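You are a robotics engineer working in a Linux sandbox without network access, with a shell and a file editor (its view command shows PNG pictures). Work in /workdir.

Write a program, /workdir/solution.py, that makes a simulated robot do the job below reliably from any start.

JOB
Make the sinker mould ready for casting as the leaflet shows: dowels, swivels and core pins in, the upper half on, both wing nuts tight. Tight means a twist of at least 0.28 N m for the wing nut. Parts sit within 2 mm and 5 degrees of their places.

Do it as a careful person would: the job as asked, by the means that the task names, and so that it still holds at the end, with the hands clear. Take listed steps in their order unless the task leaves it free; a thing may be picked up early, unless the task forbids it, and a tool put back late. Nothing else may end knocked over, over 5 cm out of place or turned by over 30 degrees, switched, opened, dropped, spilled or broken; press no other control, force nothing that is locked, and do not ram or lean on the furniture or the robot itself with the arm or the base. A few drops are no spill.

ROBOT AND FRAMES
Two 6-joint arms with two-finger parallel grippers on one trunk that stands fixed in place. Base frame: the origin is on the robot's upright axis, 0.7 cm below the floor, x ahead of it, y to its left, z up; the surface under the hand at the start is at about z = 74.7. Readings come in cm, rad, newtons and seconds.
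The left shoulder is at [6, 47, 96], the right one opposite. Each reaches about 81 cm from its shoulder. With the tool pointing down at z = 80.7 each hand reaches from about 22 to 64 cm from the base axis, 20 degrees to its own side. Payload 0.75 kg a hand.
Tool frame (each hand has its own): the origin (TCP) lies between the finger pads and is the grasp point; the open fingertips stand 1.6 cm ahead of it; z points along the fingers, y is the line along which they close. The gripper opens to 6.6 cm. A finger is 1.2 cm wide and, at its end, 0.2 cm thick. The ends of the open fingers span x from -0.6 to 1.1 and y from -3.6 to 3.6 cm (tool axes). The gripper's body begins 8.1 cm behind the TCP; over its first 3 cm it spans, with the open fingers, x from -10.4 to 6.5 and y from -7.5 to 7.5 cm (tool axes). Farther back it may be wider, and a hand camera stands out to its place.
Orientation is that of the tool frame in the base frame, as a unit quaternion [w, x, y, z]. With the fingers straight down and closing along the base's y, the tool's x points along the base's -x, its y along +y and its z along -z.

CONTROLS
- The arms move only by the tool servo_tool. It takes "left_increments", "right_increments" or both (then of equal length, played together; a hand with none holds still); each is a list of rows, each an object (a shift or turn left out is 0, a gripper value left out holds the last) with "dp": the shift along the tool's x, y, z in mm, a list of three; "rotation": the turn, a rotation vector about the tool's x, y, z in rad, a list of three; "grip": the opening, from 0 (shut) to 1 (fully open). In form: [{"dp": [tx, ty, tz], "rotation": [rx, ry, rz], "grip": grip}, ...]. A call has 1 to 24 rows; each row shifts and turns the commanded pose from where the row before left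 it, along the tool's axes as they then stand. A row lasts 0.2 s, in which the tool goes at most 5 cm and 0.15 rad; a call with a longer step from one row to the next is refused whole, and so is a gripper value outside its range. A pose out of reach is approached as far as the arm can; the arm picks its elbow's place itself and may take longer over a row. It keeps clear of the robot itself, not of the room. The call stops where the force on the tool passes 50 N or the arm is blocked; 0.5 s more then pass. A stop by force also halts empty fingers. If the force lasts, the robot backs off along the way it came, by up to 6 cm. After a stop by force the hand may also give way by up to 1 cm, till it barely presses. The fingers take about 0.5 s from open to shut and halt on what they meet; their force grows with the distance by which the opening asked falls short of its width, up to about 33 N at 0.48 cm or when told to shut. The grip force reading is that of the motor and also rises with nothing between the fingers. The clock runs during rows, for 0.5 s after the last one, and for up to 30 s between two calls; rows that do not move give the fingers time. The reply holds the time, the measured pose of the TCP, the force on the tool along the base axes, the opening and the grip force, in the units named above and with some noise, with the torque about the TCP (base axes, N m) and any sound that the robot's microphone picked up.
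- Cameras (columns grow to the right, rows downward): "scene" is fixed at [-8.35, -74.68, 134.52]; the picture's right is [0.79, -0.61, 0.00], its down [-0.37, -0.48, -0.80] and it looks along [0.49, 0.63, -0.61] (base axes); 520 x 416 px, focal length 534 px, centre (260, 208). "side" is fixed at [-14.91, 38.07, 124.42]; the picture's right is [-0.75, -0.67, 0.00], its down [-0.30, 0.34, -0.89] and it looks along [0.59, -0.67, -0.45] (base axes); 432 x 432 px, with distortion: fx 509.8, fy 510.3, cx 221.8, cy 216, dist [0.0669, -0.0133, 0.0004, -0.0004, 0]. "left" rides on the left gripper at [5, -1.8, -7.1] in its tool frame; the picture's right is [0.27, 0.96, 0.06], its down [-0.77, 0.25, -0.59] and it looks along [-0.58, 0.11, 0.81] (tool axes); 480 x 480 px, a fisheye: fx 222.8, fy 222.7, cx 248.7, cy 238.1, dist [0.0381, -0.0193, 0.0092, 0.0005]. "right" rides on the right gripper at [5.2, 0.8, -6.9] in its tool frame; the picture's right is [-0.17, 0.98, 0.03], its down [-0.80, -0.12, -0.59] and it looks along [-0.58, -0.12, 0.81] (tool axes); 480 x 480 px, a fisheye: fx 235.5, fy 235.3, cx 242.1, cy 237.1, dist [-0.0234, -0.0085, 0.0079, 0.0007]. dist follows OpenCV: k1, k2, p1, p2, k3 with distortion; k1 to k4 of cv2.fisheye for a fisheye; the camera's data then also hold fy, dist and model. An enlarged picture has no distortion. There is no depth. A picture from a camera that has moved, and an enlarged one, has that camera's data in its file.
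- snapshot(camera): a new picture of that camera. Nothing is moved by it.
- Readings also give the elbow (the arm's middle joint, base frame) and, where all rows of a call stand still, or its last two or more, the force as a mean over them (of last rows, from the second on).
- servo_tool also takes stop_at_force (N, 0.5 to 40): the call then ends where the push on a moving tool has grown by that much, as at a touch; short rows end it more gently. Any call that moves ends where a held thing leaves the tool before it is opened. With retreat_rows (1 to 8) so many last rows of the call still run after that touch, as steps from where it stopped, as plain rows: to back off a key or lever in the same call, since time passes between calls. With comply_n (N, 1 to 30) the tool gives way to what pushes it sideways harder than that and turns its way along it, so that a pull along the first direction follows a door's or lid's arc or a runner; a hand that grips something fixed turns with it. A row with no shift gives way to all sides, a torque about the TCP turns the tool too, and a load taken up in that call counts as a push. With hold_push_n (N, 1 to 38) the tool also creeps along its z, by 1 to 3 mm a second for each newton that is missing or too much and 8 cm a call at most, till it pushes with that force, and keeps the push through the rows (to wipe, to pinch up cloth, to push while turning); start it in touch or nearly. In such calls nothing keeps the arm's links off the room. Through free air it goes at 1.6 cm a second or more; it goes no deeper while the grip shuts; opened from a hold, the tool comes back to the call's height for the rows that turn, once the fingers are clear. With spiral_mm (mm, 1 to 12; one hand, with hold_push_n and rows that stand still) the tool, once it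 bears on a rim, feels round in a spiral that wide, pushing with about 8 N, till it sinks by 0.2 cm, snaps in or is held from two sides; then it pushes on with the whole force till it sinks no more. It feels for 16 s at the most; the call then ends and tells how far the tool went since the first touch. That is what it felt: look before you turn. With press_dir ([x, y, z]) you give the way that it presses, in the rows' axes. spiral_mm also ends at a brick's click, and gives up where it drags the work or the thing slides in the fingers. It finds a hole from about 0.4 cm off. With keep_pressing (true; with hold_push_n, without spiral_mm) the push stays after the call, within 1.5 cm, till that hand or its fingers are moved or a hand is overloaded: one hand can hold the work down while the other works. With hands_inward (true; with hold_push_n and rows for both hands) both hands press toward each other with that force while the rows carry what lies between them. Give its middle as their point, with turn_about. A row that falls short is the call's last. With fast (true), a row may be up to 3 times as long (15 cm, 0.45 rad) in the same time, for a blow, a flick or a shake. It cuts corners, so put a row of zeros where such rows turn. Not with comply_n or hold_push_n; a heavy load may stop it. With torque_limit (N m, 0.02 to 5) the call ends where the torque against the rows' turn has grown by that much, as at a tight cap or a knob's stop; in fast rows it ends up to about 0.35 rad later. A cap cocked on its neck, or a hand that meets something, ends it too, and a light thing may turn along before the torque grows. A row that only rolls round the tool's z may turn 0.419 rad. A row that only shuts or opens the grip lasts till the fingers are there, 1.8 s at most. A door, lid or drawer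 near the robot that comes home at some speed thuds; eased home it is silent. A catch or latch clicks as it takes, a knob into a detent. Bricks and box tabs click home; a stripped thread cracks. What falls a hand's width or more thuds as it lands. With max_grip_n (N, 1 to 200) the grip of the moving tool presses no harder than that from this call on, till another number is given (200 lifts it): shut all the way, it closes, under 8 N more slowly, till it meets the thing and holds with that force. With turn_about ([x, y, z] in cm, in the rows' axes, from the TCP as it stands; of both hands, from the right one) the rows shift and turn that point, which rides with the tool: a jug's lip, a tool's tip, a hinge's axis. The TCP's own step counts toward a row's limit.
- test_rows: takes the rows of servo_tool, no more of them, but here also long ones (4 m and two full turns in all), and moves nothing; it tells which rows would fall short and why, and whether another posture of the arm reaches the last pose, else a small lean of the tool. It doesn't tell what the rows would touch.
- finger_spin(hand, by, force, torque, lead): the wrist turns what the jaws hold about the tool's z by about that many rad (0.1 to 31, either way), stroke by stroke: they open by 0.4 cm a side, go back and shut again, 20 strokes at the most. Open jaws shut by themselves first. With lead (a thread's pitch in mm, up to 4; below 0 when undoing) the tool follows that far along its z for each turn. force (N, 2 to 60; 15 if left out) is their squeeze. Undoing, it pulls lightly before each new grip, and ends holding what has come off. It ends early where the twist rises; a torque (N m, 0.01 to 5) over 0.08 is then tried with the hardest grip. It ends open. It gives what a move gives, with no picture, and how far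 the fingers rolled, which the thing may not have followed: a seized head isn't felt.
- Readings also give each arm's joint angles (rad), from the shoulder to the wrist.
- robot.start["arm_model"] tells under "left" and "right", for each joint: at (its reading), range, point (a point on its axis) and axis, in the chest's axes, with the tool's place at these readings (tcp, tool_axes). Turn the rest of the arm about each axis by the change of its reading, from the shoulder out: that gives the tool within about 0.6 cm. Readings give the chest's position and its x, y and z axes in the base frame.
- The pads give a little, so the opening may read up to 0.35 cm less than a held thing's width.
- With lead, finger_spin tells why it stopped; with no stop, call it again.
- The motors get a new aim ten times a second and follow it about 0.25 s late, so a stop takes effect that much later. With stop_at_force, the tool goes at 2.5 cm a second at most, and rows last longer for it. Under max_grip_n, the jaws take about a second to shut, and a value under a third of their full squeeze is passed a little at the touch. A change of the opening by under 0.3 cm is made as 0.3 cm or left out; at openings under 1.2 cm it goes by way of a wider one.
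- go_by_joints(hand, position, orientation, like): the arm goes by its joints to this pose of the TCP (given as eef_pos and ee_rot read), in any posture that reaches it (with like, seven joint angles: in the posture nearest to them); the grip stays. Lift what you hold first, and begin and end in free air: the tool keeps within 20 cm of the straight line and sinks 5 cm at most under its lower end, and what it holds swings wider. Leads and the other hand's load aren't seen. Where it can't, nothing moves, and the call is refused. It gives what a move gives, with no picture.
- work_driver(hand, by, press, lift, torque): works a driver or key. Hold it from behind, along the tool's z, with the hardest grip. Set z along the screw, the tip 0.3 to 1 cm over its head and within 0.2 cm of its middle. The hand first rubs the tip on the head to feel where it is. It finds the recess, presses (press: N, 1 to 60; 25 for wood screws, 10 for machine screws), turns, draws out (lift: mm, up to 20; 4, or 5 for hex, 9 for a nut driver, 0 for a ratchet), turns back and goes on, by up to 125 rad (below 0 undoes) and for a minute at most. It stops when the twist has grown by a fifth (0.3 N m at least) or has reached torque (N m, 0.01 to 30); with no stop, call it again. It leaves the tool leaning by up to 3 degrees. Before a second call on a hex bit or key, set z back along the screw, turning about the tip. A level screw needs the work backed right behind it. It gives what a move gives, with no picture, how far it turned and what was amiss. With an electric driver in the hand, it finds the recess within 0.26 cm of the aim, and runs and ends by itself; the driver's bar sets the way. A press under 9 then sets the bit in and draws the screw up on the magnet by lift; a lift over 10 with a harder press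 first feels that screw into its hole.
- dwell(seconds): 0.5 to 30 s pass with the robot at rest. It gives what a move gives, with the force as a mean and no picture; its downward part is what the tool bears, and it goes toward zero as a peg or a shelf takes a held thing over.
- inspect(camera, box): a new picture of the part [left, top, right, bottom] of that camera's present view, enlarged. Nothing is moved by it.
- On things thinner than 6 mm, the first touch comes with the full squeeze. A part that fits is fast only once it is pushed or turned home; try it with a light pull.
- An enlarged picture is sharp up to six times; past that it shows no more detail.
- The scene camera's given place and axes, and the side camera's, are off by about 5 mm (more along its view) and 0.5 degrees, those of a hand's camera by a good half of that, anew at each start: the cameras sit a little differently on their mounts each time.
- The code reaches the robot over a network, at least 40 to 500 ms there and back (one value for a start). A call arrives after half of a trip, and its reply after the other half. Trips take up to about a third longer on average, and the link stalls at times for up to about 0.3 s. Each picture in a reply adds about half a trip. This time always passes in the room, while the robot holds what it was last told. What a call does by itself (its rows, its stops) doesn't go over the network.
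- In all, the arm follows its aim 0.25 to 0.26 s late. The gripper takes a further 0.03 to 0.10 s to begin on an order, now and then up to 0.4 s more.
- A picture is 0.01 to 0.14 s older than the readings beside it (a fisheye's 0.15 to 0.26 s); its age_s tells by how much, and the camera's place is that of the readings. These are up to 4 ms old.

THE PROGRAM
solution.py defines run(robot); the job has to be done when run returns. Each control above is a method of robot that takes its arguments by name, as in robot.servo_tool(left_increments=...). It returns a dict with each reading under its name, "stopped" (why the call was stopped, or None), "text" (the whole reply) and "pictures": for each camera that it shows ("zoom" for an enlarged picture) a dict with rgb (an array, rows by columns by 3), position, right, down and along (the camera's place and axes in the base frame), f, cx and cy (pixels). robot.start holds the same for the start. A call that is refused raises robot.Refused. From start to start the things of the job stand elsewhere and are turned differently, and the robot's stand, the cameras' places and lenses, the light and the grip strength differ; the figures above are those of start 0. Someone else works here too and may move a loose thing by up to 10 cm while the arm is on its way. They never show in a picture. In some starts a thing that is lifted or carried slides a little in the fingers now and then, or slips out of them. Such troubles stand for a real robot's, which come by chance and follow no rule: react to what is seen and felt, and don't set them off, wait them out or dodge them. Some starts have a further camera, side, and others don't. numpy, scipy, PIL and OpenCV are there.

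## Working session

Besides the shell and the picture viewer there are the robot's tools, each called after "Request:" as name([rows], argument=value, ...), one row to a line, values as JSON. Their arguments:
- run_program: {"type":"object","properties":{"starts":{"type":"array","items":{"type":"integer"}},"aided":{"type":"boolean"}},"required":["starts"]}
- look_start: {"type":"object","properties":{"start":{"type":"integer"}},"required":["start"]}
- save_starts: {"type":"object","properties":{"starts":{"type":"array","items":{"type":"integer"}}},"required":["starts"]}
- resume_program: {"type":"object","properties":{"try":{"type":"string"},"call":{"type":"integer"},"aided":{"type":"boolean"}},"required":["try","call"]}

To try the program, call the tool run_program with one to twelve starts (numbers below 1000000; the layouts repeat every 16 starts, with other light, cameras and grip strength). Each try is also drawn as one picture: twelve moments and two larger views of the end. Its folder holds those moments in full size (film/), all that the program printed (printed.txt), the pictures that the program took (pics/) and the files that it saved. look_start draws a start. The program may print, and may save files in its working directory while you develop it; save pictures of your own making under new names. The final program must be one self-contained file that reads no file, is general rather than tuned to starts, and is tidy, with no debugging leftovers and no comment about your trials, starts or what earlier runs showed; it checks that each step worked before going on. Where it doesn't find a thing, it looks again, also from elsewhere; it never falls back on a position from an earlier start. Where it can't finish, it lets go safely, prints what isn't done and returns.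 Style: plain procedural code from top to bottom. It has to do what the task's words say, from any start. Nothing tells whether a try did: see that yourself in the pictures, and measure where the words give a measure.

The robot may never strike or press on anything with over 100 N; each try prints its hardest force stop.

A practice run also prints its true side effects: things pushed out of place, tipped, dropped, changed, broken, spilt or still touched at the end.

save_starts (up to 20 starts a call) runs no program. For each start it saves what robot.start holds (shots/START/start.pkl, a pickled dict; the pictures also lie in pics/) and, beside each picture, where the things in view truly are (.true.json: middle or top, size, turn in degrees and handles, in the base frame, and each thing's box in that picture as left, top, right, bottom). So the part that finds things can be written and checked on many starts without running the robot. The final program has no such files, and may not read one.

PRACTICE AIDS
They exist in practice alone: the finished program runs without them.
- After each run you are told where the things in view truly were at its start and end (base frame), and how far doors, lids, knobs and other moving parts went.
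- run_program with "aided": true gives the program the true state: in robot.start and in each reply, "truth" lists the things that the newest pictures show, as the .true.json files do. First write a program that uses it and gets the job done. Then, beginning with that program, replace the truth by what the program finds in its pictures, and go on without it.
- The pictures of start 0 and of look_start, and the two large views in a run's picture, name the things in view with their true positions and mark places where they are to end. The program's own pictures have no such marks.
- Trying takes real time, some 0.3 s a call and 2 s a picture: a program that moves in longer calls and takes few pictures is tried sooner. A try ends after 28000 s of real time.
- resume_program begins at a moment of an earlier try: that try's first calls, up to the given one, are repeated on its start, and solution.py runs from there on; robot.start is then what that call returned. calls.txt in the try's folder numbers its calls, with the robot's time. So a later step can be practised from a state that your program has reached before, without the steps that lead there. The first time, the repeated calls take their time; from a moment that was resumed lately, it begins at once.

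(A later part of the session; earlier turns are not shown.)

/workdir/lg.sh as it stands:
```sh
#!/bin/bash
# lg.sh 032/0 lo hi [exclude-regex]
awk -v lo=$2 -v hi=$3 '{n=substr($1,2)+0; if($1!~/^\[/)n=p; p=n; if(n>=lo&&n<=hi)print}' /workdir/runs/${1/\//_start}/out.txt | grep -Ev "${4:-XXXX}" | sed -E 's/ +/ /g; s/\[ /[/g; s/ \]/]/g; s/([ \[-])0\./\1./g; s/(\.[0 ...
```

Request:
run_program(starts=[4,6,7,8,10,11,12,14,15,17,18,21], aided=true)

```text
start 4: the program ran to its end; ended at 886 s after 489 calls; force stops 0; side effects: none; picture: runs/036_start4/film.png
truly, at the start (base frame, cm): upper mould half middle [42.2, 12.6, 75.6], turned 2.0 degrees; black dowel pin middle [28.5, 4.1, 76.2], turned 68.0 degrees; black dowel pin middle [48.0, -12.4, 76.8], turned 20.0 degrees; brass swivel middle [57.3, -9.1, 75.2], turned -16.0 degrees; brass swivel middle [36.8, -25.2, 75.2], turned -114.0 degrees; brass swivel middle [49.1, -31.2, 75.2], turned -14.0 degrees; red core pin middle [31.3, -2.0, 75.4], turned 27.0 degrees; red core pin middle [37.1, -15.6, 75.4], turned 164.0 degrees; wing nut middle [42.9, 0.3, 75.7], turned -80.0 degrees; wing nut middle [43.9, -8.9, 75.7], turned 122.0 degrees; dowel block middle [54.3, -25.6, 75.4], turned -30.0 degrees
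truly, at the end (base frame, cm): upper mould half middle [42.2, 12.6, 75.6], turned 2.0 degrees; black dowel pin middle [52.6, 0.2, 77.7], turned -162.0 degrees; black dowel pin middle [53.4, -14.5, 77.7], turned 47.0 degrees; brass swivel middle [48.9, -1.5, 77.5], turned -84.0 degrees; brass swivel middle [49.1, -7.4, 77.5], turned -87.0 degrees; brass swivel middle [49.5, -13.2, 77.5], turned -87.0 degrees; red core pin middle [31.3, -2.0, 75.4], turned 27.0 degrees; red core pin middle [37.1, -15.6, 75.4], turned 164.0 degrees; wing nut middle [42.9, 0.3, 75.7], turned -80.0 degrees; wing nut middle [43.9, -8.9, 75.7], turned 122.0 degrees; silver thumb nut middle [42.2, 48.4, 75.7], turned -49.0 degrees; silver thumb nut middle [47.3, 50.5, 75.7], turned -123.0 degrees; red hook tin middle [40.6, -59.8, 75.6], turned -140.0 degrees; blue jig pack middle [50.4, -58.1, 75.6], turned -57.0 degrees; washer rest middle [53.9, 61.9, 75.4], turned -140.0 degrees; dowel block middle [54.3, -25.6, 75.4], turned -30.0 degrees
truly, parts that move: white postal box inner wall turns from 90 (shut) to 0 (open) degrees: -0 at the start, -0 to -0 on the way, -0 at the end; white postal box wall top turns from 90 (shut) to 0 (open) degrees: -0 at the start, -0 to -0 on the way, -0 at the end; white postal box right front ear turns from 90 (shut) to 0 (open) degrees: -0 at the start, -0 to -0 on the way, -0 at the end
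Not done: no loose swivel is to be seen

start 6: the program ran to its end; ended at 3184 s after 1600 calls; force stops 0; side effects: none; picture: runs/036_start6/film.png
truly, at the start (base frame, cm): upper mould half middle [46.8, 10.3, 74.2], turned -11.0 degrees; black dowel pin middle [41.9, -12.9, 74.8], turned -3.0 degrees; black dowel pin middle [60.3, -28.9, 74.8], turned 151.0 degrees; brass swivel middle [58.2, -22.2, 73.7], turned 140.0 degrees; brass swivel middle [28.4, -21.2, 73.7], turned -73.0 degrees; brass swivel middle [61.2, -35.7, 73.7], turned -136.0 degrees; red core pin middle [44.7, -7.7, 74.0], turned -115.0 degrees; red core pin middle [38.0, -19.0, 74.0], turned -131.0 degrees; wing nut middle [31.0, -5.4, 74.3], turned -104.0 degrees; wing nut middle [30.3, -16.6, 74.3], turned 163.0 degrees; dowel block middle [51.5, -31.0, 74.0], turned -53.0 degrees; red hook tin middle [25.1, -57.6, 74.1], turned -57.0 degrees
truly, at the end (base frame, cm): upper mould half middle [46.8, 10.3, 74.2], turned -11.0 degrees; black dowel pin middle [53.8, -18.5, 76.3], turned 72.0 degrees; black dowel pin middle [57.5, -3.9, 76.3], turned -105.0 degrees; brass swivel middle [50.7, -13.7, 76.6], turned 69.0 degrees; brass swivel middle [50.3, -16.1, 76.2], turned 77.0 degrees; brass swivel middle [51.7, -10.2, 76.2], turned -104.0 degrees; red core pin middle [44.7, -7.7, 74.0], turned -115.0 degrees; red core pin middle [38.0, -19.0, 74.0], turned -131.0 degrees; wing nut middle [31.0, -5.4, 74.3], turned -104.0 degrees; wing nut middle [30.3, -16.6, 74.3], turned 163.0 degrees; silver thumb nut middle [60.3, 45.6, 74.3], turned -154.0 degrees; red hook tin middle [25.1, -57.6, 74.1], turned -57.0 degrees; blue jig pack middle [34.7, -69.2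, 74.1], turned 21.0 degrees; dowel block middle [51.5, -31.0, 74.0], turned -53.0 degrees; leaflet middle [81.1, -12.9, 86.5], turned -104.0 degrees; white postal box right front ear middle [26.3, -81.2, 73.4], turned to -0.0 degrees (shut 90.0, open 0.0)
truly, parts that move: white postal box right front ear turns from 90 (shut) to 0 (open) degrees: -0 at the start, -0 to -0 on the way, -0 at the end; white postal box inner wall turns from 90 (shut) to 0 (open) degrees: 0 at the start, 0 to 0 on the way, 0 at the end; white postal box wall top turns from 90 (shut) to 0 (open) degrees: -0 at the start, -0 to -0 on the way, -0 at the end
CUT

start 7: the program ran to its end; ended at 963 s after 525 calls; force stops 1, the hardest at 52 N; side effects: none; picture: runs/036_start7/film.png
truly, at the start (base frame, cm): upper mould half middle [46.9, 3.9, 74.1], turned 94.0 degrees; black dowel pin middle [31.9, -35.3, 74.7], turned 159.0 degrees; black dowel pin middle [43.3, -26.1, 75.3], turned 73.0 degrees; brass swivel middle [30.0, -24.1, 73.6], turned -149.0 degrees; brass swivel middle [32.6, -3.3, 73.6], turned -69.0 degrees; brass swivel middle [38.5, -52.4, 73.6], turned 16.0 degrees; red core pin middle [35.1, -19.4, 73.8], turned 149.0 degrees; red core pin middle [30.6, -61.7, 73.8], turned 139.0 degrees; wing nut middle [40.4, -10.8, 74.2], turned 61.0 degrees; wing nut middle [59.3, -15.5, 74.2], turned 83.0 degrees; dowel block middle [45.3, -43.3, 73.8], turned -147.0 degrees; silver thumb nut middle [55.1, 34.0, 74.0], turned -162.0 degrees; leaflet middle [74.7, -26.7, 86.4], turned -106.0 degrees; silver thumb nut middle [62.8, 31.3, 74.0], turned -79.0 degrees
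truly, at the end (base frame, cm): upper mould half middle [46.9, 3.9, 74.1], turned 94.0 degrees; black dowel pin middle [47.7, -31.2, 76.2], turned -114.0 degrees; black dowel pin middle [51.7, -16.3, 76.2], turned 12.0 degrees; brass swivel middle [45.7, -22.7, 76.1], turned 76.0 degrees; brass swivel middle [44.2, -28.6, 76.1], turned -104.0 degrees; brass swivel middle [47.4, -16.8, 76.1], turned 76.0 degrees; red core pin middle [35.1, -19.4, 73.8], turned 149.0 degrees; red core pin middle [30.6, -61.7, 73.8], turned 139.0 degrees; wing nut middle [40.4, -10.8, 74.2], turned 61.0 degrees; wing nut middle [59.3, -15.5, 74.2], turned 83.0 degrees; dowel block middle [45.3, -43.3, 73.8], turned -147.0 degrees; silver thumb nut middle [55.1, 34.0, 74.0], turned -162.0 degrees; red hook tin middle [18.6, -70.0, 74.0], turned -118.0 degrees; washer rest middle [64.9, 51.2, 73.8], turned -78.0 degrees; silver thumb nut middle [62.8, 31.3, 74.0], turned -79.0 degrees; blue jig pack middle [31.7, -79.5, 74.0], turned -28.0 degrees
truly, parts that move: white postal box inner wall turns from 90 (shut) to 0 (open) degrees: -0 at the start, -0 to -0 on the way, -0 at the end; white postal box wall top turns from 90 (shut) to 0 (open) degrees: -0 at the start, -0 to -0 on the way, -0 at the end; white postal box left front ear turns from 90 (shut) to 0 (open) degrees: -0 at the start, -0 to -0 on the way, -0 at the end
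Not done: no loose swivel is to be seen

start 8: the program ran to its end; ended at 1426 s after 902 calls; force stops 0; side effects: none; picture: runs/036_start8/film.png
truly, at the start (base frame, cm): upper mould half middle [57.2, 22.7, 74.1], turned -10.0 degrees; black dowel pin middle [41.2, 2.8, 74.7], turned -54.0 degrees; black dowel pin middle [39.8, -5.0, 74.7], turned -135.0 degrees; brass swivel middle [61.2, 4.2, 73.7], turned 158.0 degrees; brass swivel middle [39.4, 10.8, 73.7], turned 14.0 degrees; brass swivel middle [39.8, -8.1, 73.7], turned 73.0 degrees; red core pin middle [31.5, -20.1, 73.9], turned 144.0 degrees; red core pin middle [44.0, -23.0, 73.9], turned -157.0 degrees; wing nut middle [48.6, -14.8, 74.2], turned 76.0 degrees; wing nut middle [42.9, -15.9, 74.2], turned 55.0 degrees; dowel block middle [54.1, -18.5, 74.8], turned -94.0 degrees; red hook tin middle [31.7, -52.7, 74.1], turned -96.0 degrees
truly, at the end (base frame, cm): upper mould half middle [53.0, 0.2, 76.8], turned -94.0 degrees; black dowel pin middle [54.3, -6.8, 76.1], turned -49.0 degrees; black dowel pin middle [55.4, 7.1, 76.1], turned -79.0 degrees; brass swivel middle [51.1, 0.4, 75.9], turned 86.0 degrees; brass swivel middle [51.6, 5.9, 75.9], turned 86.0 degrees; brass swivel middle [50.7, -5.1, 75.9], turned 86.0 degrees; red core pin middle [51.5, 3.2, 75.9], turned -25.0 degrees; red core pin middle [51.1, -2.4, 75.9], turned -94.0 degrees; wing nut middle [53.6, 8.4, 78.6], turned -165.0 degrees; wing nut middle [52.4, -7.8, 78.6], turned -105.0 degrees; red hook tin middle [31.7, -52.7, 74.1], turned -96.0 degrees; silver thumb nut middle [50.9, 59.4, 74.2], turned -84.0 degrees; blue jig pack middle [54.0, -54.3, 74.1], turned 21.0 degrees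; white postal box right front ear middle [40.4, -66.5, 73.4], turned to -0.0 degrees (shut 90.0, open 0.0); silver thumb nut middle [56.1, 56.6, 74.2], turned -143.0 degrees; white postal box inner wall middle [53.7, -66.3, 73.4], turned to -0.0 degrees (shut 90.0, open 0.0)
truly, parts that move: white postal box right front ear turns from 90 (shut) to 0 (open) degrees: -0 at the start, -0 to -0 on the way, -0 at the end; white postal box inner wall turns from 90 (shut) to 0 (open) degrees: -0 at the start, -0 to -0 on the way, -0 at the end; white postal box wall top turns from 90 (shut) to 0 (open) degrees: -0 at the start, -0 to -0 on the way, -0 at the end; white postal box right side turns from 90 (shut) to 0 (open) degrees: -0 at the start, -0 to -0 on the way, -0 at the end
The mould is ready for casting.

start 10: the program ran to its end; ended at 1207 s after 728 calls; force stops 0; side effects: none; picture: runs/036_start10/film.png
truly, at the start (base frame, cm): upper mould half middle [48.8, 24.9, 73.9], turned 74.0 degrees; black dowel pin middle [25.8, -15.2, 74.4], turned 16.0 degrees; black dowel pin middle [47.3, 8.7, 75.0], turned 169.0 degrees; brass swivel middle [56.6, 8.4, 73.4], turned 124.0 degrees; brass swivel middle [43.4, 8.3, 73.4], turned -163.0 degrees; brass swivel middle [38.3, 0.6, 73.4], turned -95.0 degrees; red core pin middle [37.4, -25.6, 73.7], turned 156.0 degrees; red core pin middle [30.9, 8.4, 73.7], turned 20.0 degrees; wing nut middle [39.6, -10.0, 74.0], turned 44.0 degrees; wing nut middle [39.3, 14.2, 74.0], turned -21.0 degrees; dowel block middle [49.9, -17.4, 73.7], turned -78.0 degrees; leaflet middle [71.4, -9.5, 86.3], turned -90.0 degrees; red hook tin middle [29.4, -44.5, 73.9], turned -154.0 degrees
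truly, at the end (base frame, cm): upper mould half middle [50.3, 2.0, 76.5], turned -98.0 degrees; black dowel pin middle [51.0, -4.9, 75.7], turned -143.0 degrees; black dowel pin middle [53.0, 8.5, 75.7], turned -162.0 degrees; brass swivel middle [48.5, 2.3, 75.6], turned 81.0 degrees; brass swivel middle [49.4, 7.6, 75.6], turned -99.0 degrees; brass swivel middle [47.7, -3.0, 75.6], turned -100.0 degrees; red core pin middle [48.3, -0.4, 75.6], turned -98.0 degrees; red core pin middle [49.1, 4.9, 75.6], turned -98.0 degrees; wing nut middle [49.1, -5.7, 78.2], turned 120.0 degrees; wing nut middle [51.4, 9.8, 78.2], turned 38.0 degrees; red hook tin middle [29.4, -44.5, 73.9], turned -154.0 degrees; blue jig pack middle [37.9, -57.2, 73.9], turned 8.0 degrees; white postal box inner wall middle [36.4, -64.0, 73.2], turned to -0.0 degrees (shut 90.0, open 0.0); white postal box wall top middle [36.0, -67.1, 73.2], turned to -0.0 degrees (shut 90.0, open 0.0); silver thumb nut middle [53.2, 58.6, 74.0], turned -97.0 degrees; white postal box front wall middle [35.5, -70.3, 73.2], turned to -0.0 degrees (shut 90.0, open 0.0)
truly, parts that move: white postal box inner wall turns from 90 (shut) to 0 (open) degrees: -0 at the start, -0 to -0 on the way, -0 at the end; white postal box wall top turns from 90 (shut) to 0 (open) degrees: -0 at the start, -0 to -0 on the way, -0 at the end; white postal box front wall turns from 90 (shut) to 0 (open) degrees: -0 at the start, -0 to -0 on the way, -0 at the end; white postal box right front ear turns from 90 (shut) to 0 (open) degrees: -0 at the start, -0 to -0 on the way, -0 at the end
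The mould is ready for casting.

start 11: the program ran to its end; ended at 1258 s after 698 calls; force stops 0; side effects: none; picture: runs/036_start11/film.png
truly, at the start (base frame, cm): upper mould half middle [39.0, 36.6, 74.9], turned 149.0 degrees; black dowel pin middle [34.3, 16.3, 76.1], turned -10.0 degrees; black dowel pin middle [33.0, -0.2, 75.5], turned -73.0 degrees; brass swivel middle [26.0, -2.7, 74.4], turned -12.0 degrees; brass swivel middle [39.1, -4.1, 74.4], turned 127.0 degrees; brass swivel middle [24.9, 34.7, 74.4], turned 135.0 degrees; red core pin middle [47.9, -18.7, 74.7], turned 167.0 degrees; red core pin middle [38.4, -22.5, 74.7], turned 121.0 degrees; wing nut middle [30.0, 23.6, 75.0], turned 137.0 degrees; wing nut middle [46.0, 11.5, 75.0], turned 82.0 degrees; dowel block middle [47.2, -3.3, 74.7], turned -56.0 degrees; leaflet middle [64.1, 8.1, 87.2], turned -77.0 degrees
truly, at the end (base frame, cm): upper mould half middle [39.8, 15.2, 77.8], turned -81.0 degrees; black dowel pin middle [40.6, 23.1, 77.0], turned 24.0 degrees; black dowel pin middle [43.1, 8.0, 77.0], turned 24.0 degrees; brass swivel middle [36.9, 20.9, 76.8], turned 99.0 degrees; brass swivel middle [37.8, 14.9, 76.8], turned 99.0 degrees; brass swivel middle [38.8, 8.9, 76.8], turned -81.0 degrees; red core pin middle [38.5, 11.9, 76.8], turned -81.0 degrees; red core pin middle [37.6, 17.9, 76.8], turned -81.0 degrees; wing nut middle [38.4, 24.0, 79.8], turned 94.0 degrees; wing nut middle [41.3, 6.4, 79.8], turned -87.0 degrees; red hook tin middle [35.8, -35.2, 74.7], turned -50.0 degrees; blue jig pack middle [46.9, -44.7, 74.8], turned -17.0 degrees; white postal box inner wall middle [43.0, -58.1, 74.1], turned to -0.0 degrees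 (shut 90.0, open 0.0); white postal box wall top middle [44.4, -60.9, 74.1], turned to -0.0 degrees (shut 90.0, open 0.0); white postal box front wall middle [45.8, -63.8, 74.1], turned to -0.0 degrees (shut 90.0, open 0.0); white postal box right front ear middle [35.6, -69.2, 74.1], turned to -0.0 degrees (shut 90.0, open 0.0)
truly, parts that move: white postal box inner wall turns from 90 (shut) to 0 (open) degrees: -0 at the start, -0 to -0 on the way, -0 at the end; white postal box wall top turns from 90 (shut) to 0 (open) degrees: -0 at the start, -0 to -0 on the way, -0 at the end; white postal box front wall turns from 90 (shut) to 0 (open) degrees: -0 at the start, -0 to -0 on the way, -0 at the end; white postal box right front ear turns from 90 (shut) to 0 (open) degrees: -0 at the start, -0 to -0 on the way, -0 at the end
The mould is ready for casting.

start 12: the program ran to its end; ended at 2484 s after 1400 calls; force stops 0; side effects: none; picture: runs/036_start12/film.png
truly, at the start (base frame, cm): upper mould half middle [50.4, 19.2, 74.2], turned -13.0 degrees; black dowel pin middle [51.3, -32.6, 74.8], turned 49.0 degrees; black dowel pin middle [30.8, -10.8, 74.8], turned 111.0 degrees; brass swivel middle [59.7, -12.7, 73.8], turned -158.0 degrees; brass swivel middle [60.6, -18.8, 73.8], turned -73.0 degrees; brass swivel middle [59.1, -7.0, 73.8], turned -17.0 degrees; red core pin middle [45.3, -18.2, 74.0], turned -17.0 degrees; red core pin middle [33.9, -30.4, 74.0], turned 67.0 degrees; wing nut middle [43.6, 12.6, 74.3], turned 73.0 degrees; wing nut middle [61.2, 2.0, 74.3], turned -91.0 degrees; dowel block middle [53.1, -24.3, 74.0], turned -51.0 degrees; red hook tin middle [28.8, -52.7, 74.2], turned -148.0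 degrees
truly, at the end (base frame, cm): 
Not done: no loose swivel is to be seen

start 14: the program ran to its end; ended at 1299 s after 763 calls; force stops 0; side effects: none; picture: runs/036_start14/film.png
truly, at the start (base frame, cm): upper mould half middle [55.8, 24.7, 74.0], turned -100.0 degrees; black dowel pin middle [38.7, -30.4, 74.6], turned -115.0 degrees; black dowel pin middle [50.8, -14.0, 74.6], turned -165.0 degrees; brass swivel middle [39.2, 8.1, 73.5], turned 98.0 degrees; brass swivel middle [36.8, -16.2, 73.5], turned -76.0 degrees; brass swivel middle [31.8, -2.4, 73.5], turned 165.0 degrees; red core pin middle [44.1, -27.8, 73.8], turned 73.0 degrees; red core pin middle [56.9, 1.7, 73.8], turned -172.0 degrees; wing nut middle [40.1, -2.5, 74.1], turned 138.0 degrees; wing nut middle [44.2, -15.9, 74.1], turned 43.0 degrees; dowel block middle [54.6, -19.4, 73.8], turned 132.0 degrees
truly, at the end (base frame, cm): upper mould half middle [51.2, -0.7, 77.0], turned -90.0 degrees; black dowel pin middle [53.2, -8.5, 76.2], turned -15.0 degrees; black dowel pin middle [53.3, 7.2, 76.1], turned -92.0 degrees; brass swivel middle [49.2, 5.6, 76.0], turned 91.0 degrees; brass swivel middle [49.0, -6.9, 76.0], turned 90.0 degrees; brass swivel middle [49.2, -0.7, 76.0], turned -91.0 degrees; red core pin middle [49.2, -3.8, 76.0], turned 0.0 degrees; red core pin middle [49.4, 2.5, 76.0], turned -91.0 degrees; wing nut middle [51.3, 8.5, 79.0], turned 84.0 degrees; wing nut middle [51.1, -9.8, 79.0], turned -14.0 degrees; red hook tin middle [34.1, -56.6, 73.8], turned -79.0 degrees; silver thumb nut middle [43.9, 56.0, 74.0], turned -78.0 degrees; blue jig pack middle [47.8, -58.3, 73.9], turned -54.0 degrees; silver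 thumb nut middle [51.5, 55.2, 74.0], turned -76.0 degrees; white postal box inner wall middle [38.2, -68.4, 73.2], turned to -0.0 degrees (shut 90.0, open 0.0); white postal box wall top middle [38.7, -71.6, 73.2], turned to -0.0 degrees (shut 90.0, open 0.0)
truly, parts that move: white postal box inner wall turns from 90 (shut) to 0 (open) degrees: -0 at the start, -0 to -0 on the way, -0 at the end; white postal box wall top turns from 90 (shut) to 0 (open) degrees: -0 at the start, -0 to -0 on the way, -0 at the end; white postal box front wall turns from 90 (shut) to 0 (open) degrees: -0 at the start, -0 to -0 on the way, -0 at the end; white postal box right front ear turns from 90 (shut) to 0 (open) degrees: -0 at the start, -0 to -0 on the way, -0 at the end
The mould is ready for casting.

start 15: the program ran to its end; ended at 1384 s after 735 calls; force stops 0; side effects: mould nut is still touched; picture: runs/036_start15/film.png
truly, at the start (base frame, cm): upper mould half middle [49.6, 26.1, 75.4], turned -35.0 degrees; black dowel pin middle [29.9, 5.4, 76.0], turned 163.0 degrees; black dowel pin middle [37.1, 5.4, 76.0], turned 0.0 degrees; brass swivel middle [38.5, 16.6, 74.9], turned -128.0 degrees; brass swivel middle [29.0, -7.8, 74.9], turned -156.0 degrees; brass swivel middle [30.4, 22.2, 74.9], turned -66.0 degrees; red core pin middle [45.9, -28.3, 75.2], turned -138.0 degrees; red core pin middle [34.6, -9.3, 75.2], turned 7.0 degrees; wing nut middle [47.9, -2.1, 75.5], turned 60.0 degrees; wing nut middle [53.4, 12.5, 75.5], turned -87.0 degrees; dowel block middle [43.5, -16.2, 75.2], turned -151.0 degrees; red hook tin middle [25.7, -43.1, 75.3], turned -66.0 degrees; blue jig pack middle [37.3, -49.4, 75.4], turned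 -51.0 degrees; leaflet middle [70.2, 5.0, 87.7], turned -94.0 degrees
truly, at the end (base frame, cm): upper mould half middle [44.6, 4.8, 78.2], turned -99.0 degrees; black dowel pin middle [45.2, -2.9, 77.4], turned 147.0 degrees; black dowel pin middle [47.7, 11.8, 77.4], turned 94.0 degrees; brass swivel middle [42.7, 5.1, 77.3], turned -100.0 degrees; brass swivel middle [41.6, -0.7, 77.3], turned 80.0 degrees; brass swivel middle [43.7, 11.0, 77.3], turned -100.0 degrees; red core pin middle [42.3, 2.2, 77.3], turned -100.0 degrees; red core pin middle [43.4, 8.0, 77.3], turned -100.0 degrees; wing nut middle [49.5, -2.7, 78.0], turned 110.0 degrees; wing nut middle [46.0, 13.3, 80.2], turned -153.0 degrees; dowel block middle [43.5, -16.2, 75.2], turned -151.0 degrees; leaflet middle [70.2, 5.0, 87.7], turned -94.0 degrees; silver thumb nut middle [47.3, 63.1, 75.4], turned -60.0 degrees; silver thumb nut middle [52.9, 60.5, 75.4], turned -109.0 degrees; washer rest middle [59.9, 72.1, 75.1], turned -62.0 degrees
truly, parts that move: white postal box inner wall turns from 90 (shut) to 0 (open) degrees: -0 at the start, -0 to -0 on the way, -0 at the end; white postal box wall top turns from 90 (shut) to 0 (open) degrees: -0 at the start, -0 to -0 on the way, -0 at the end; white postal box front wall turns from 90 (shut) to 0 (open) degrees: -0 at the start, -0 to -0 on the way, -0 at the end; white postal box left front ear turns from 90 (shut) to 0 (open) degrees: -0 at the start, -0 to -0 on the way, -0 at the end
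CRASH 2.INTER_LINEAR, borderMode=cv2.BORDER_REPLICATE)
           ~~~~~~~~~^^^^^^^^^^^^^^^^^^^^^^^^^^^^^^^^^^^^^^^^^^^^^^^^^^^^^^^^^^^^^^^^^^^^^^^^^^^^^^^^^^^^^^^^
cv2.error: OpenCV(4.12.0) /io/opencv/modules/imgproc/src/imgwarp.cpp:1703: error: (-215:Assertion failed) !_map1.empty() in function 'remap'

start 17: the program ran to its end; ended at 1330 s after 781 calls; force stops 1, the hardest at 53 N; side effects: none; picture: runs/036_start17/film.png
truly, at the start (base frame, cm): upper mould half middle [46.9, 29.6, 75.5], turned -49.0 degrees; black dowel pin middle [37.5, -16.1, 76.0], turned -177.0 degrees; black dowel pin middle [29.5, 25.8, 76.0], turned -149.0 degrees; brass swivel middle [32.1, 15.1, 75.0], turned -137.0 degrees; brass swivel middle [34.5, 8.6, 75.0], turned 48.0 degrees; brass swivel middle [52.8, 9.9, 75.0], turned -31.0 degrees; red core pin middle [32.1, -15.1, 75.3], turned 118.0 degrees; red core pin middle [51.7, -22.4, 75.3], turned -15.0 degrees; wing nut middle [42.8, -25.5, 75.6], turned 86.0 degrees; wing nut middle [31.8, -8.7, 75.6], turned -87.0 degrees; dowel block middle [48.2, -13.0, 75.3], turned -70.0 degrees; leaflet middle [67.2, 0.5, 87.8], turned -92.0 degrees; silver thumb nut middle [43.2, 62.9, 75.5], turned -52.0 degrees; silver thumb nut middle [36.9, 64.6, 75.5], turned -116.0 degrees; blue jig pack middle [41.8, -42.8, 75.4], turned -36.0 degrees
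truly, at the end (base frame, cm): upper mould half middle [46.9, 29.6, 75.5], turned -49.0 degrees; black dowel pin middle [45.7, -0.4, 77.4], turned -73.0 degrees; black dowel pin middle [45.6, 13.9, 77.4], turned -105.0 degrees; brass swivel middle [41.7, 12.4, 77.3], turned -93.0 degrees; brass swivel middle [41.8, 6.7, 77.3], turned 90.0 degrees; brass swivel middle [41.9, 1.1, 77.3], turned -89.0 degrees; red core pin middle [32.1, -15.1, 75.3], turned 118.0 degrees; red core pin middle [51.7, -22.4, 75.3], turned -15.0 degrees; wing nut middle [42.8, -25.5, 75.6], turned 86.0 degrees; wing nut middle [31.8, -8.7, 75.6], turned -87.0 degrees; blue jig pack middle [41.8, -42.8, 75.4], turned -36.0 degrees; red hook tin middle [28.4, -53.6, 75.4], turned -67.0 degrees; silver thumb nut middle [36.9, 64.6, 75.5], turned -116.0 degrees; silver thumb nut middle [43.2, 62.9, 75.5], turned -52.0 degrees; white postal box inner wall middle [44.9, -64.5, 74.7], turned to -0.0 degrees (shut 90.0, open 0.0); white postal box right front ear middle [32.4, -69.5, 74.7], turned to -0.0 degrees (shut 90.0, open 0.0)
truly, parts that move: white postal box inner wall turns from 90 (shut) to 0 (open) degrees: -0 at the start, -0 to -0 on the way, -0 at the end; white postal box right front ear turns from 90 (shut) to 0 (open) degrees: -0 at the start, -0 to -0 on the way, -0 at the end; white postal box wall top turns from 90 (shut) to 0 (open) degrees: -0 at the start, -0 to -0 on the way, -0 at the end; white postal box front wall turns from 90 (shut) to 0 (open) degrees: -0 at the start, -0 to -0 on the way, -0 at the end
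Not done: no loose swivel is to be seen

start 18: the program ran to its end; ended at 1385 s after 897 calls; force stops 0; side effects: none; picture: runs/036_start18/film.png
truly, at the start (base frame, cm): upper mould half middle [48.6, 26.4, 75.4], turned -140.0 degrees; black dowel pin middle [60.7, 3.4, 76.1], turned 48.0 degrees; black dowel pin middle [34.4, 0.8, 76.1], turned -138.0 degrees; brass swivel middle [34.1, 14.8, 74.9], turned 138.0 degrees; brass swivel middle [36.3, -2.9, 74.9], turned -79.0 degrees; brass swivel middle [32.8, -14.5, 74.9], turned -60.0 degrees; red core pin middle [35.3, -29.4, 75.2], turned 178.0 degrees; red core pin middle [45.3, -14.0, 75.2], turned 77.0 degrees; wing nut middle [42.5, 5.2, 75.5], turned -115.0 degrees; wing nut middle [38.2, 2.2, 75.5], turned 166.0 degrees; dowel block middle [54.6, -18.6, 75.2], turned -125.0 degrees
truly, at the end (base frame, cm): upper mould half middle [49.9, 1.6, 78.4], turned -86.0 degrees; black dowel pin middle [52.5, -6.0, 77.6], turned 49.0 degrees; black dowel pin middle [51.4, 9.5, 77.6], turned -75.0 degrees; brass swivel middle [47.5, 7.6, 77.4], turned -86.0 degrees; brass swivel middle [47.9, 1.4, 77.4], turned -86.0 degrees; brass swivel middle [48.4, -4.7, 77.4], turned 94.0 degrees; red core pin middle [47.9, 4.5, 77.4], turned -86.0 degrees; red core pin middle [48.3, -1.6, 77.4], turned 4.0 degrees; wing nut middle [49.3, 10.6, 80.4], turned -83.0 degrees; wing nut middle [50.6, -7.5, 80.4], turned -90.0 degrees; silver thumb nut middle [39.1, 57.2, 75.4], turned -86.0 degrees; blue jig pack middle [50.4, -50.6, 75.3], turned -37.0 degrees; red hook tin middle [45.8, -58.9, 75.3], turned -36.0 degrees; silver thumb nut middle [46.0, 58.7, 75.4], turned -89.0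 degrees; white postal box inner wall middle [50.7, -65.9, 74.6], turned to -0.0 degrees (shut 90.0, open 0.0); white postal box right front ear middle [39.6, -73.4, 74.6], turned to -0.0 degrees (shut 90.0, open 0.0)
truly, parts that move: white postal box inner wall turns from 90 (shut) to 0 (open) degrees: -0 at the start, -0 to -0 on the way, -0 at the end; white postal box right front ear turns from 90 (shut) to 0 (open) degrees: -0 at the start, -0 to -0 on the way, -0 at the end; white postal box wall top turns from 90 (shut) to 0 (open) degrees: -0 at the start, -0 to -0 on the way, -0 at the end; white postal box front wall turns from 90 (shut) to 0 (open) degrees: -0 at the start, -0 to -0 on the way, -0 at the end
The mould is ready for casting.

start 21: the program ran to its end; ended at 2989 s after 1600 calls; force stops 0; side effects: none; picture: runs/036_start21/film.png
truly, at the start (base frame, cm): upper mould half middle [43.0, 20.7, 75.5], turned 6.0 degrees; black dowel pin middle [38.8, -2.2, 76.1], turned 74.0 degrees; black dowel pin middle [45.6, -11.8, 76.1], turned 77.0 degrees; brass swivel middle [57.2, 6.7, 75.1], turned 128.0 degrees; brass swivel middle [29.7, 13.6, 75.1], turned 80.0 degrees; brass swivel middle [27.3, -0.2, 75.1], turned -55.0 degrees; red core pin middle [36.5, -31.1, 75.3], turned -159.0 degrees; red core pin middle [35.7, -11.1, 75.3], turned 135.0 degrees; wing nut middle [31.2, 3.8, 75.6], turned -134.0 degrees; wing nut middle [52.2, 13.8, 75.6], turned 131.0 degrees; dowel block middle [52.5, -17.9, 75.3], turned -76.0 degrees
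truly, at the end (base frame, cm): upper mould half middle [43.0, 20.7, 75.5], turned 6.0 degrees; black dowel pin middle [50.2, 9.0, 77.4], turned 108.0 degrees; black dowel pin middle [51.1, -4.9, 77.4], turned 168.0 degrees; brass swivel middle [46.4, 8.0, 77.8], turned 88.0 degrees; brass swivel middle [46.9, 7.3, 77.3], turned -84.0 degrees; brass swivel middle [47.3, -3.8, 77.3], turned 96.0 degrees; red core pin middle [36.5, -31.1, 75.3], turned -159.0 degrees; red core pin middle [35.7, -11.1, 75.3], turned 135.0 degrees; wing nut middle [31.2, 3.8, 75.6], turned -134.0 degrees; wing nut middle [52.2, 13.8, 75.6], turned 131.0 degrees; dowel block middle [52.5, -17.9, 75.3], turned -76.0 degrees; silver thumb nut middle [38.6, 59.6, 75.6], turned -67.0 degrees; silver thumb nut middle [46.0, 58.6, 75.6], turned -131.0 degrees; washer rest middle [47.8, 72.7, 75.3], turned -45.0 degrees; leaflet middle [75.4, 1.0, 87.9], turned -84.0 degrees
truly, parts that move: white postal box inner wall turns from 90 (shut) to 0 (open) degrees: -0 at the start, -0 to -0 on the way, -0 at the end; white postal box wall top turns from 90 (shut) to 0 (open) degrees: -0 at the start, -0 to -0 on the way, -0 at the end; white postal box right front ear turns from 90 (shut) to 0 (open) degrees: -0 at the start, -0 to -0 on the way, -0 at the end; white postal box front wall turns from 90 (shut) to 0 (open) degrees: -0 at the start, -0 to -0 on the way, -0 at the end; white postal box left front ear turns from 90 (shut) to 0 (open) degrees: -0 at the start, -0 to -0 on the way, -0 at the end
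CUT
```

```bash
cd /workdir && cat ov.sh lc.sh && ./ov.sh 036/4 036/7 036/17 036/8 036/10 036/11 036/14 036/18 2>&1 | cut -c1-200
```

```text
#!/bin/bash
# overview of a try
for r in "$@"; do echo "== $r"; grep -E "PLAN|TROUBLE|^\[[0-9]+\] real|Not done|Traceback" runs/${r/\//_start}/out.txt | sed -E 's/ \[.*//; s/PLAN //; s/stopped in row [0-9]+ //; s/; the commanded.*//' | cut -c1-70 | awk '{k=$0; sub(/^\[[0-9]+\]/,"",k); if(k==p){c++}else{if(c)printf "(x%d) ",c+1; c=0; printf "%s | ",$0}; p=k}END{if(c)printf "(x%d)",c+1; print ""}' | cut -c1-${W:-2500}; done
#!/bin/bash
# compact log: runs of settle / press lines are cut to the last one
./lg.sh $1 $2 $3 "${4:-XXXX}" | awk '{k=$2} (k=="settle"||k=="press"||k=="down"||k=="twist"||k=="heave"){if(n&&k!=pk){print l" (x"n")";n=0}; l=$0; n++; pk=k; next} {if(n)print l" (x"n")"; n=0; print} END{if(n)print l" (x"n")"}' | sed -E "s/STOP stopped in row [0-9]+ \((left|right) hand\): the/STOP/; s/\(the readings.*//; s/; the commanded.*//; s/[',]//g" | cut -c1-150
== 036/4
[165] dowel right 0.3 final 0.79 | [221] dowel left 0.37 final 0.79 | [284] swivel right 0.01 final 0.88 | [308] swivel right 0.06 final 0.88 | [334] swivel right 0.65 final 0.88 | [362] TROUBLE no ha
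== 036/7
[169] dowel right 0.07 final 0.82 | [184] TROUBLE the fingers missed the dowel | [187] dowel right 0.12 final 0.82 | [240] dowel right 0.0 final 0.82 | [307] swivel right 0.0 final 0.92 | (x2) [371] s
== 036/17
[155] dowel left 0.0 final 0.76 | [206] dowel right 0.13 final 0.76 | [266] swivel left 0.0 final 0.85 | [291] swivel left 0.01 final 0.85 | [316] swivel left 12.39 final 4.3 | [346] swivel left 11.92
== 036/8
[114] dowel left 0.19 final 0.75 | [175] dowel right 0.19 final 0.75 | [234] swivel left 0.12 final 0.83 | [263] swivel right 0.2 final 0.83 | [297] swivel left 12.89 final 4.21 | [332] core pin right
== 036/10
[124] dowel left 0.1 final 0.72 | [179] TROUBLE no hand can bring the dowel to its place | [219] dowel right 0.32 final 0.72 | [269] swivel left 0.05 final 0.8 | [272] TROUBLE the swivel is not where 
== 036/11
[124] dowel left 0.0 final 0.82 | (x2) [248] swivel left 0.1 final 0.91 | [275] swivel left 0.18 final 0.91 | [302] swivel left 0.4 final 4.6 | [331] core pin right 0.18 final 1.47 | [369] core pin ri
== 036/14
[128] dowel right 0.1 final 0.84 | [192] dowel right 0.98 final 0.84 | [252] swivel right 0.05 final 0.94 | [277] swivel left 0.07 final 0.94 | [304] swivel left 0.41 final 0.94 | [333] core pin right
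== 036/18
[125] dowel left 0.04 final 0.83 | [190] dowel left 0.87 final 0.83 | [250] swivel left 0.02 final 0.93 | [276] swivel right 0.08 final 0.93 | [309] swivel left 0.3 final 0.93 | [341] core pin right 0
```

```bash
cd /workdir && cat src/g_kinds.py src/h_survey.py
```

```text
# ---------------------------------------------------------------- the parts, their seats and the ways to hold them

TILTS = np.radians(np.arange(-48, 49, 6))


def grips(width, opening, low, high, cost=0., places=((0, 0),), yaws=(0,), lying=np.eye(4)):
    """Ways to pinch a part from above at these places, with the tool turned by these yaws and tilted about its
    closing line.  The fingertips reach down to `low`, and the part of the pads under `high` is centred on the place."""
    pad, found = finger(0, 0, np.linspace(0, 2, 21), 6), []
    for tilt in TILTS:
        points = apply(spin(1, np.pi + tilt), pad)
        lift = low * world.size - points[:, 2].min()
        tool = frame([-points[points[:, 2] + lift < high * world.size, 0].mean(), 0, lift]) @ spin(1, np.pi + tilt)
        found += [(lying @ frame([x * world.size, y * world.size, 0], UP * np.radians(yaw)) @ tool,
                   width * world.size, min(opening * world.size, JAW), cost + tilt ** 2) for x, y in places for yaw in yaws]
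    return found


def headings(span, step):
    return spin(2, np.radians(np.arange(0, span, step)))


def make_kind(name, outline, solids, holds, turns, rests, seats, drop=0., lean=.1, cell=.08, colour=None, detail=None):
    """`turns` map the part onto itself and `rests` are the ways it lies on a level top.  The hand has to fit with the
    part `drop` above its seat, and its closing line may slope by `lean`."""
    def sized(pose):
        return frame(pose[:3, 3] * world.size, rotvec(pose))
    poses, widths, openings, costs = map(np.array, zip(*holds))
    return SimpleNamespace(name=name, outline=outline, solids=[solid * world.size for solid in solids], grips=poses,
                           widths=widths, openings=openings, costs=costs, turns=turns, drop=drop * world.size, lean=lean,
                           cell=cell, colour=colour, detail=detail or outline,
                           rests=[sized(rest) for rest in rests], seats=[sized(frame(seat)) for seat in seats])


def make_kinds():
    same, half, steps = np.eye(4), spin(2, np.pi), headings(360, 15)
    world.dowel = make_kind(
        'dowel', dowel_outline, DOWEL,
        grips(.78, 1.8, .3, 1.3) + grips(.78, 1.8, -.28, .1, 1, [(.8, 0)], lying=spin(1, -np.pi / 2)),
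        np.r_[steps, spin(0, np.pi) @ steps], [frame(UP * 1.5), *raised(headings(180, 10) @ spin(1, np.pi / 2), .39)],
        [[-7.3, 1.9, 0], [7.3, 1.9, 0]], drop=.5, colour=[-1, 0, 0], detail=dowel_close_outline)
    world.swivel = make_kind(
        'swivel', swivel_outline, BARREL + [grid([-.63, .63], [-2.2, 2.2], [-.1, .1])],
        grips(.87, 1.9, -.33, .1, yaws=[90]) + grips(4.39, 5.3, -.33, .1, .3) + grips(.87, 1.7, .03, .2, 3, yaws=[90])
        + grips(1.27, 2, -.33, .1, 2, [(0, 1.56)], [55, 72, 90, 108, 125]),
        np.array([same, half, spin(0, np.pi), spin(1, np.pi)]), raised(headings(180, 7.5), .435),
        [[x, -1.91, 0] for x in (0, -5.8, 5.8)], drop=.38)
    world.pin = make_kind(
        'core pin', pin_outline, PIN,
        grips(1.4, 2.4, -.5, .1, yaws=[-90, 90]) + grips(1.4, 2, -.22, .1, .6, [(0, 0), (0, -1), (0, 1)], [-90, 90])
        + grips(.3, .8, -.35, .1, 3, [(0, 2.8)], [-90, 90]),
        spin(1, np.radians([0, -7, 7, -14, 14, -20, 20])), raised(headings(360, 5), .7),
        [[x, -4.39, 0] for x in (-2.9, 2.9)], lean=.36, colour=[1, -1, 0], detail=pin_ends_outline)
    world.lid = make_kind(
        'upper half', lid_outline, [grid([-9.8, 9.8], [-2.8, 2.8], [0, LID])],
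        [hold for x in (0, -1, 1, -2, 2) for hold in grips(5.6, 8, .45, LID, .8 * abs(x), [(x, 0)], [0, 180])],
        same[None], headings(360, 4), [[0, 0, 0]], cell=.2)
    world.nut = make_kind(
        'wing nut', nut_outline, NUT,
        grips(1.65, 2.6, .15, .6) + grips(1.47, 2.2, .62, .9, .8) + grips(3.76, 4.7, 1, 1.9, .6, yaws=[90])
        + grips(1.65, 3.3, .15, .6, 2, yaws=[-40, -22, 22, 40]) + grips(.34, 1.3, 1.1, 1.8, 2.5, [(1.4, 0)], [0, 180])
        + grips(.34, 1.8, 1.2, 1.8, 3, [(1.4, 0)], [-40, -22, 22, 40, 140, 158, 202, 220]),
        np.array([same, half]), headings(180, 7.5), [[x, 0, STUD_TOP] for x in (-8.5, 8.5)])
    world.kinds = [world.dowel, world.swivel, world.pin, world.lid, world.nut]


# ---------------------------------------------------------------- finding the parts

def floor(point):
    """The height of what a part lies on at this point."""
    x, y = abs(point[0]) / world.size, point[1] / world.size
    if x < 9.8 and abs(y) < 2.8:
        return LID * world.size * any(part.kind is world.lid and part.seat is not None for part in world.parts)
    return world.size * (PLATE if x < 11.6 and -5.8 < y < 3.2 else BENCH)


def ring(centre, radius):
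    return arc(centre, radius, radius, 16)[:, :3]


def missing(kind):
    return len(kind.seats) - sum(part.kind is kind for part in world.parts)


def forget(part):
    world.parts, world.last_seen = [other for other in world.parts if other is not part], part.pose[:3, 3]


def hide_known(view, but=None):
    for pose in world.leaflet:
        cover(view, apply(pose, LEAFLET))
    for part in world.parts:
        for solid in part.kind.solids if part is not but else []:
            cover(view, apply(part.pose, solid))


def turned_in_place(pose, degrees):
    return np.array([nudged(pose, np.r_[0, 0, 0, UP * angle]) for angle in np.radians(degrees)])


def has_colour(view, kind, pose):
    """Whether a part of a telling colour stands out by it from its surroundings."""
    if kind.colour is None:
        return True
    _, spots, normals, _ = trace(view, lambda eye: silhouette(eye, [kind.solids[0] / world.size], .2), pose)
    step = .22 * view.focal / norm(offset(view.pose, pose)[:3]) * normals
    inner, outer = np.log(sample(view.tones[0], np.array([spots + step, spots - step])))
    shown = in_view(view, spots)
    return ((inner - outer)[shown] @ kind.colour > .1).sum() > .65 * shown.sum()


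def spot_part(view, kind, outline, pose, radius):
    upright = kind is world.dowel and abs(pose[2, 2]) > .7
    pose, share = spot(view, outline, turned_in_place(pose, [0] if upright else [0, -4, 4]), radius, kind.cell,
                       [1, 1, .01, .01, .01, .01 if upright else .2])
    return pose, share * (1 if has_colour(view, kind, pose) else .55)


def still_there(arm, part, outline, radius, needed):
    """Look at a part where it should lie, and note its exact pose."""
    pose, share = spot_part(look(arm, corners(part.kind, part.pose, radius)), part.kind, outline, part.pose, radius)
    print(' seen', part.kind.name, pose[:3, 3], offset(part.pose, pose), round(share, 2))  #DEV
    if share > needed:
        part.pose = pose
    return share > needed


def likely_poses(view, kind, centre, on_top):
    """Where a picture seems to show a part of this kind, the likeliest first."""
    ticks, matches = [0] if kind is world.lid else [-6, -2, 2, 6], []
    for place in centre + grid(ticks, ticks, [0]):
        place[2] = floor(place) if on_top else min(floor(place), PLATE * world.size)
        if kind is world.lid or (abs(edge_field(*top_view(view, place, 20, .2))) > .45).sum() > 8:
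            for score, pose in search(view, kind.outline, frame(place) @ kind.rests, 9.6 / len(ticks), kind.cell)[:3]:
                level = floor(pose[:3, 3]) if on_top else min(floor(pose[:3, 3]), PLATE * world.size)
                pose[:3, 3] = cast(view, pose[:3, 3], pose[2, 3] + level - place[2])
                matches.append((score * (1 if has_colour(view, kind, pose) else .55), pose))
    return [pose for score, pose in sorted(matches, key=lambda match: -match[0])[:12] if score > .27]


def close_in(point, distance, slanted):
    """Bring the nearest hand camera that can see this point over it.  Gives its arm."""
    return next((arm for arm in arms_for(point) if go_look(arm, point, distance, slanted)), None)


def scan(view, centre, on_top):
    """Find the missing parts within 8 cm of this point; on top of the mould too, if asked.  What seems to be one is
    looked at again from nearer by."""
    if not on_top:
        cover(view, MOULD_CORNERS[4:] * world.size)
    for kind in (world.lid, world.pin, world.nut, world.swivel, world.dowel):
        hide_known(view)
        checked, large = [], kind is world.lid
        for guess in likely_poses(view, kind, centre, on_top) if missing(kind) else []:
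            pose, share = spot_part(view, kind, kind.outline, guess, .5)
            if missing(kind) and share > .55 and all(norm(offset(pose, other)) > .6 for other in checked):
                checked.append(pose)
                part = SimpleNamespace(kind=kind, pose=pose, seat=None)
                print('candidate', kind.name, round(share, 2))  #DEV
                arm = close_in(pose[:3, 3], 28 if large else 20, .35)
                if arm and still_there(arm, part, kind.outline, .8, .8 if large else .56):
                    world.parts.append(part)
                    hide_known(view)


def survey(near, on_top):
    """Look over the bench, from this point outward, until no part is missing; a second time from the side."""
    centres = grid(np.arange(-80, 81, 16), np.arange(-48, 49, 16), [0]) + [*near[:2], BENCH * world.size]
    centres = [centre for centre in centres if abs(centre[0]) < 48 and -36 < centre[1] < 18]
    for slanted in (0, .5):
        for centre in sorted(centres, key=lambda centre: norm(centre - near)):
            if not any(missing(kind) for kind in world.kinds):
                return
            arm = close_in(centre, 28, slanted)
            if arm:
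                scan(look(arm, ring(centre, 14)), centre, on_top)


def bare_bench():
    """A map, in cells of 0.25 cm, of how far each place in front of the mould is from anything but bare bench."""
    bare = np.zeros((481, 481), bool)
    places = grid(np.arange(-240, 241), np.arange(-240, 241)).reshape(481, 481, 2) * .25
    for centre in grid([-14, 4, 22], [-15], [BENCH * world.size]):
        image, valid = top_view(look(close_in(centre, 30, 0), ring(centre, 16)), centre * UP, 240, .25)
        hue = image / image.mean(2, keepdims=True)
        bench = np.median(hue[valid & (abs(places - [4, -15]) < [18, 8]).all(2)], axis=0)
        bare |= (valid & (norm(places - centre[:2], axis=2) < 17) & (abs(edge_field(image, valid)) < .7)
                 & (abs(hue - bench).max(2) < .07))
    return cv2.distanceTransform(bare.astype(np.uint8), cv2.DIST_L2, 3) * .25
```

```bash
cd /workdir && W=1300 ./ov.sh 036/4 036/7 036/17 036/6 036/12 036/21 036/15
```

```text
== 036/4
[165] dowel right 0.3 final 0.79 | [221] dowel left 0.37 final 0.79 | [284] swivel right 0.01 final 0.88 | [308] swivel right 0.06 final 0.88 | [334] swivel right 0.65 final 0.88 | [362] TROUBLE no hand can bring the swivel to its place | [488] Not done: no loose swivel is to be seen | [489] real 890 cpu 51 | 
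== 036/7
[169] dowel right 0.07 final 0.82 | [184] TROUBLE the fingers missed the dowel | [187] dowel right 0.12 final 0.82 | [240] dowel right 0.0 final 0.82 | [307] swivel right 0.0 final 0.92 | (x2) [371] swivel right 0.02 final 0.92 | [401] swivel right 12.41 final 4.64 | [403] TROUBLE the swivel is not where it was | [524] Not done: no loose swivel is to be seen | [525] real 962 cpu 53 | 
== 036/17
[155] dowel left 0.0 final 0.76 | [206] dowel right 0.13 final 0.76 | [266] swivel left 0.0 final 0.85 | [291] swivel left 0.01 final 0.85 | [316] swivel left 12.39 final 4.3 | [346] swivel left 11.92 final 4.3 | [349] TROUBLE the swivel is not where it was | [483] swivel left 0.4 final 4.3 | [780] Not done: no loose swivel is to be seen | [781] real 1349 cpu 82 | 
== 036/6
[136] dowel right 0.01 final 0.81 | [194] dowel right 0.45 final 0.81 | [252] swivel right 0.0 final 0.9 | [280] TROUBLE no hand can bring the swivel to its place | [401] swivel right 0.03 final 0.9 | [626] TROUBLE the swivel is not in its groove | [754] swivel right 0.01 final 0.9 | [983] swivel right 0.31 final 4.54 | [985] TROUBLE the swivel is not where it was | [1112] swivel right 12.74 final 1.31 | [1127] TROUBLE the fingers missed the swivel | [1385] swivel right 0.07 final 0.9 | [1601] real 2884 cpu 135 | 
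== 036/12
[150] dowel right 0.09 final 0.77 | [199] dowel left 0.44 final 0.77 | [261] swivel right 0.58 final 4.35 | [293] swivel right 1.28 final 0.86 | [339] swivel right 14.55 relay 4.35 | [360] TROUBLE the swivel sits badly in the fingers | [385] swivel right 13.88 relay 4.35 | [387] TROUBLE the swivel is not where it was | [458] swivel right 0.07 final 0.86 | [503] swivel right 15.18 relay 4.35 | [505] TROUBLE the swivel is not where it was | [645] swivel right 0.1 final 0.86 | [917] swivel right 14.0 relay 4.35 | [919] TROUBLE the swivel is not where it was | [1076] swivel right 14.1 relay 4.35 | [1078] TROUBLE the swivel is not where it was | [1246] swivel right 14.93 relay 4.35 | [1248] TROUBLE the swivel is not where it was | [1399] Not done: no loose swivel is to be seen | [1400] real 2368 cpu 130 | 
== 036/21
[113] dowel left 0.05 final 0.74 | [177] dowel right 0.11 final 0.74 | [244] swivel left 0.02 final 0.83 | [271] swivel left 12.78 final 4.17 | [274] TROUBLE the swivel is not where it was | [418] swivel left 0.02 final 0.83 | [663] swivel left 12.61 final 4.17 | [666] TROUBLE the swivel is not where it was | [812] swivel left 0.58 final 4.17 | [984] swivel left 2.19 final 1.21 | [1024] swivel right 0.32 final 0.83 | [1051] swivel right 2.06 final 1.21 | [1077] TROUBLE no hand can bring the swivel to its place | [1211] swivel left 0.02 final 0.83 | [1332] TROUBLE no hand can bring the swivel to its place | [1471] swivel left 0.02 final 0.83 | [1601] real 2779 cpu 122 | 
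== 036/15
[164] dowel left 0.0 final 0.8 | [221] dowel right 0.06 final 0.8 | [291] swivel left 0.01 final 0.89 | (x2) [338] swivel right 0.12 final 0.89 | [368] core pin right 0.0 final 1.43 | [395] core pin right 0.19 final 1.43 | [446] upper half left 0.04 final 5.72 | [499] wing nut left 0.06 final 1.68 | [643] wing nut right 3.87 final 0.35 | [663] TROUBLE the wing nut sits badly in the fingers | [672] wing nut right 12.29 final 0.35 | [688] TROUBLE the fingers missed the wing nut | [692] wing nut right 3.36 final 0.35 | [710] TROUBLE the wing nut sits badly in the fingers | [720] wing nut right 3.92 final 0.35 | [735] Traceback (most recent call last): | [735] real 1527 cpu 106 | 
```

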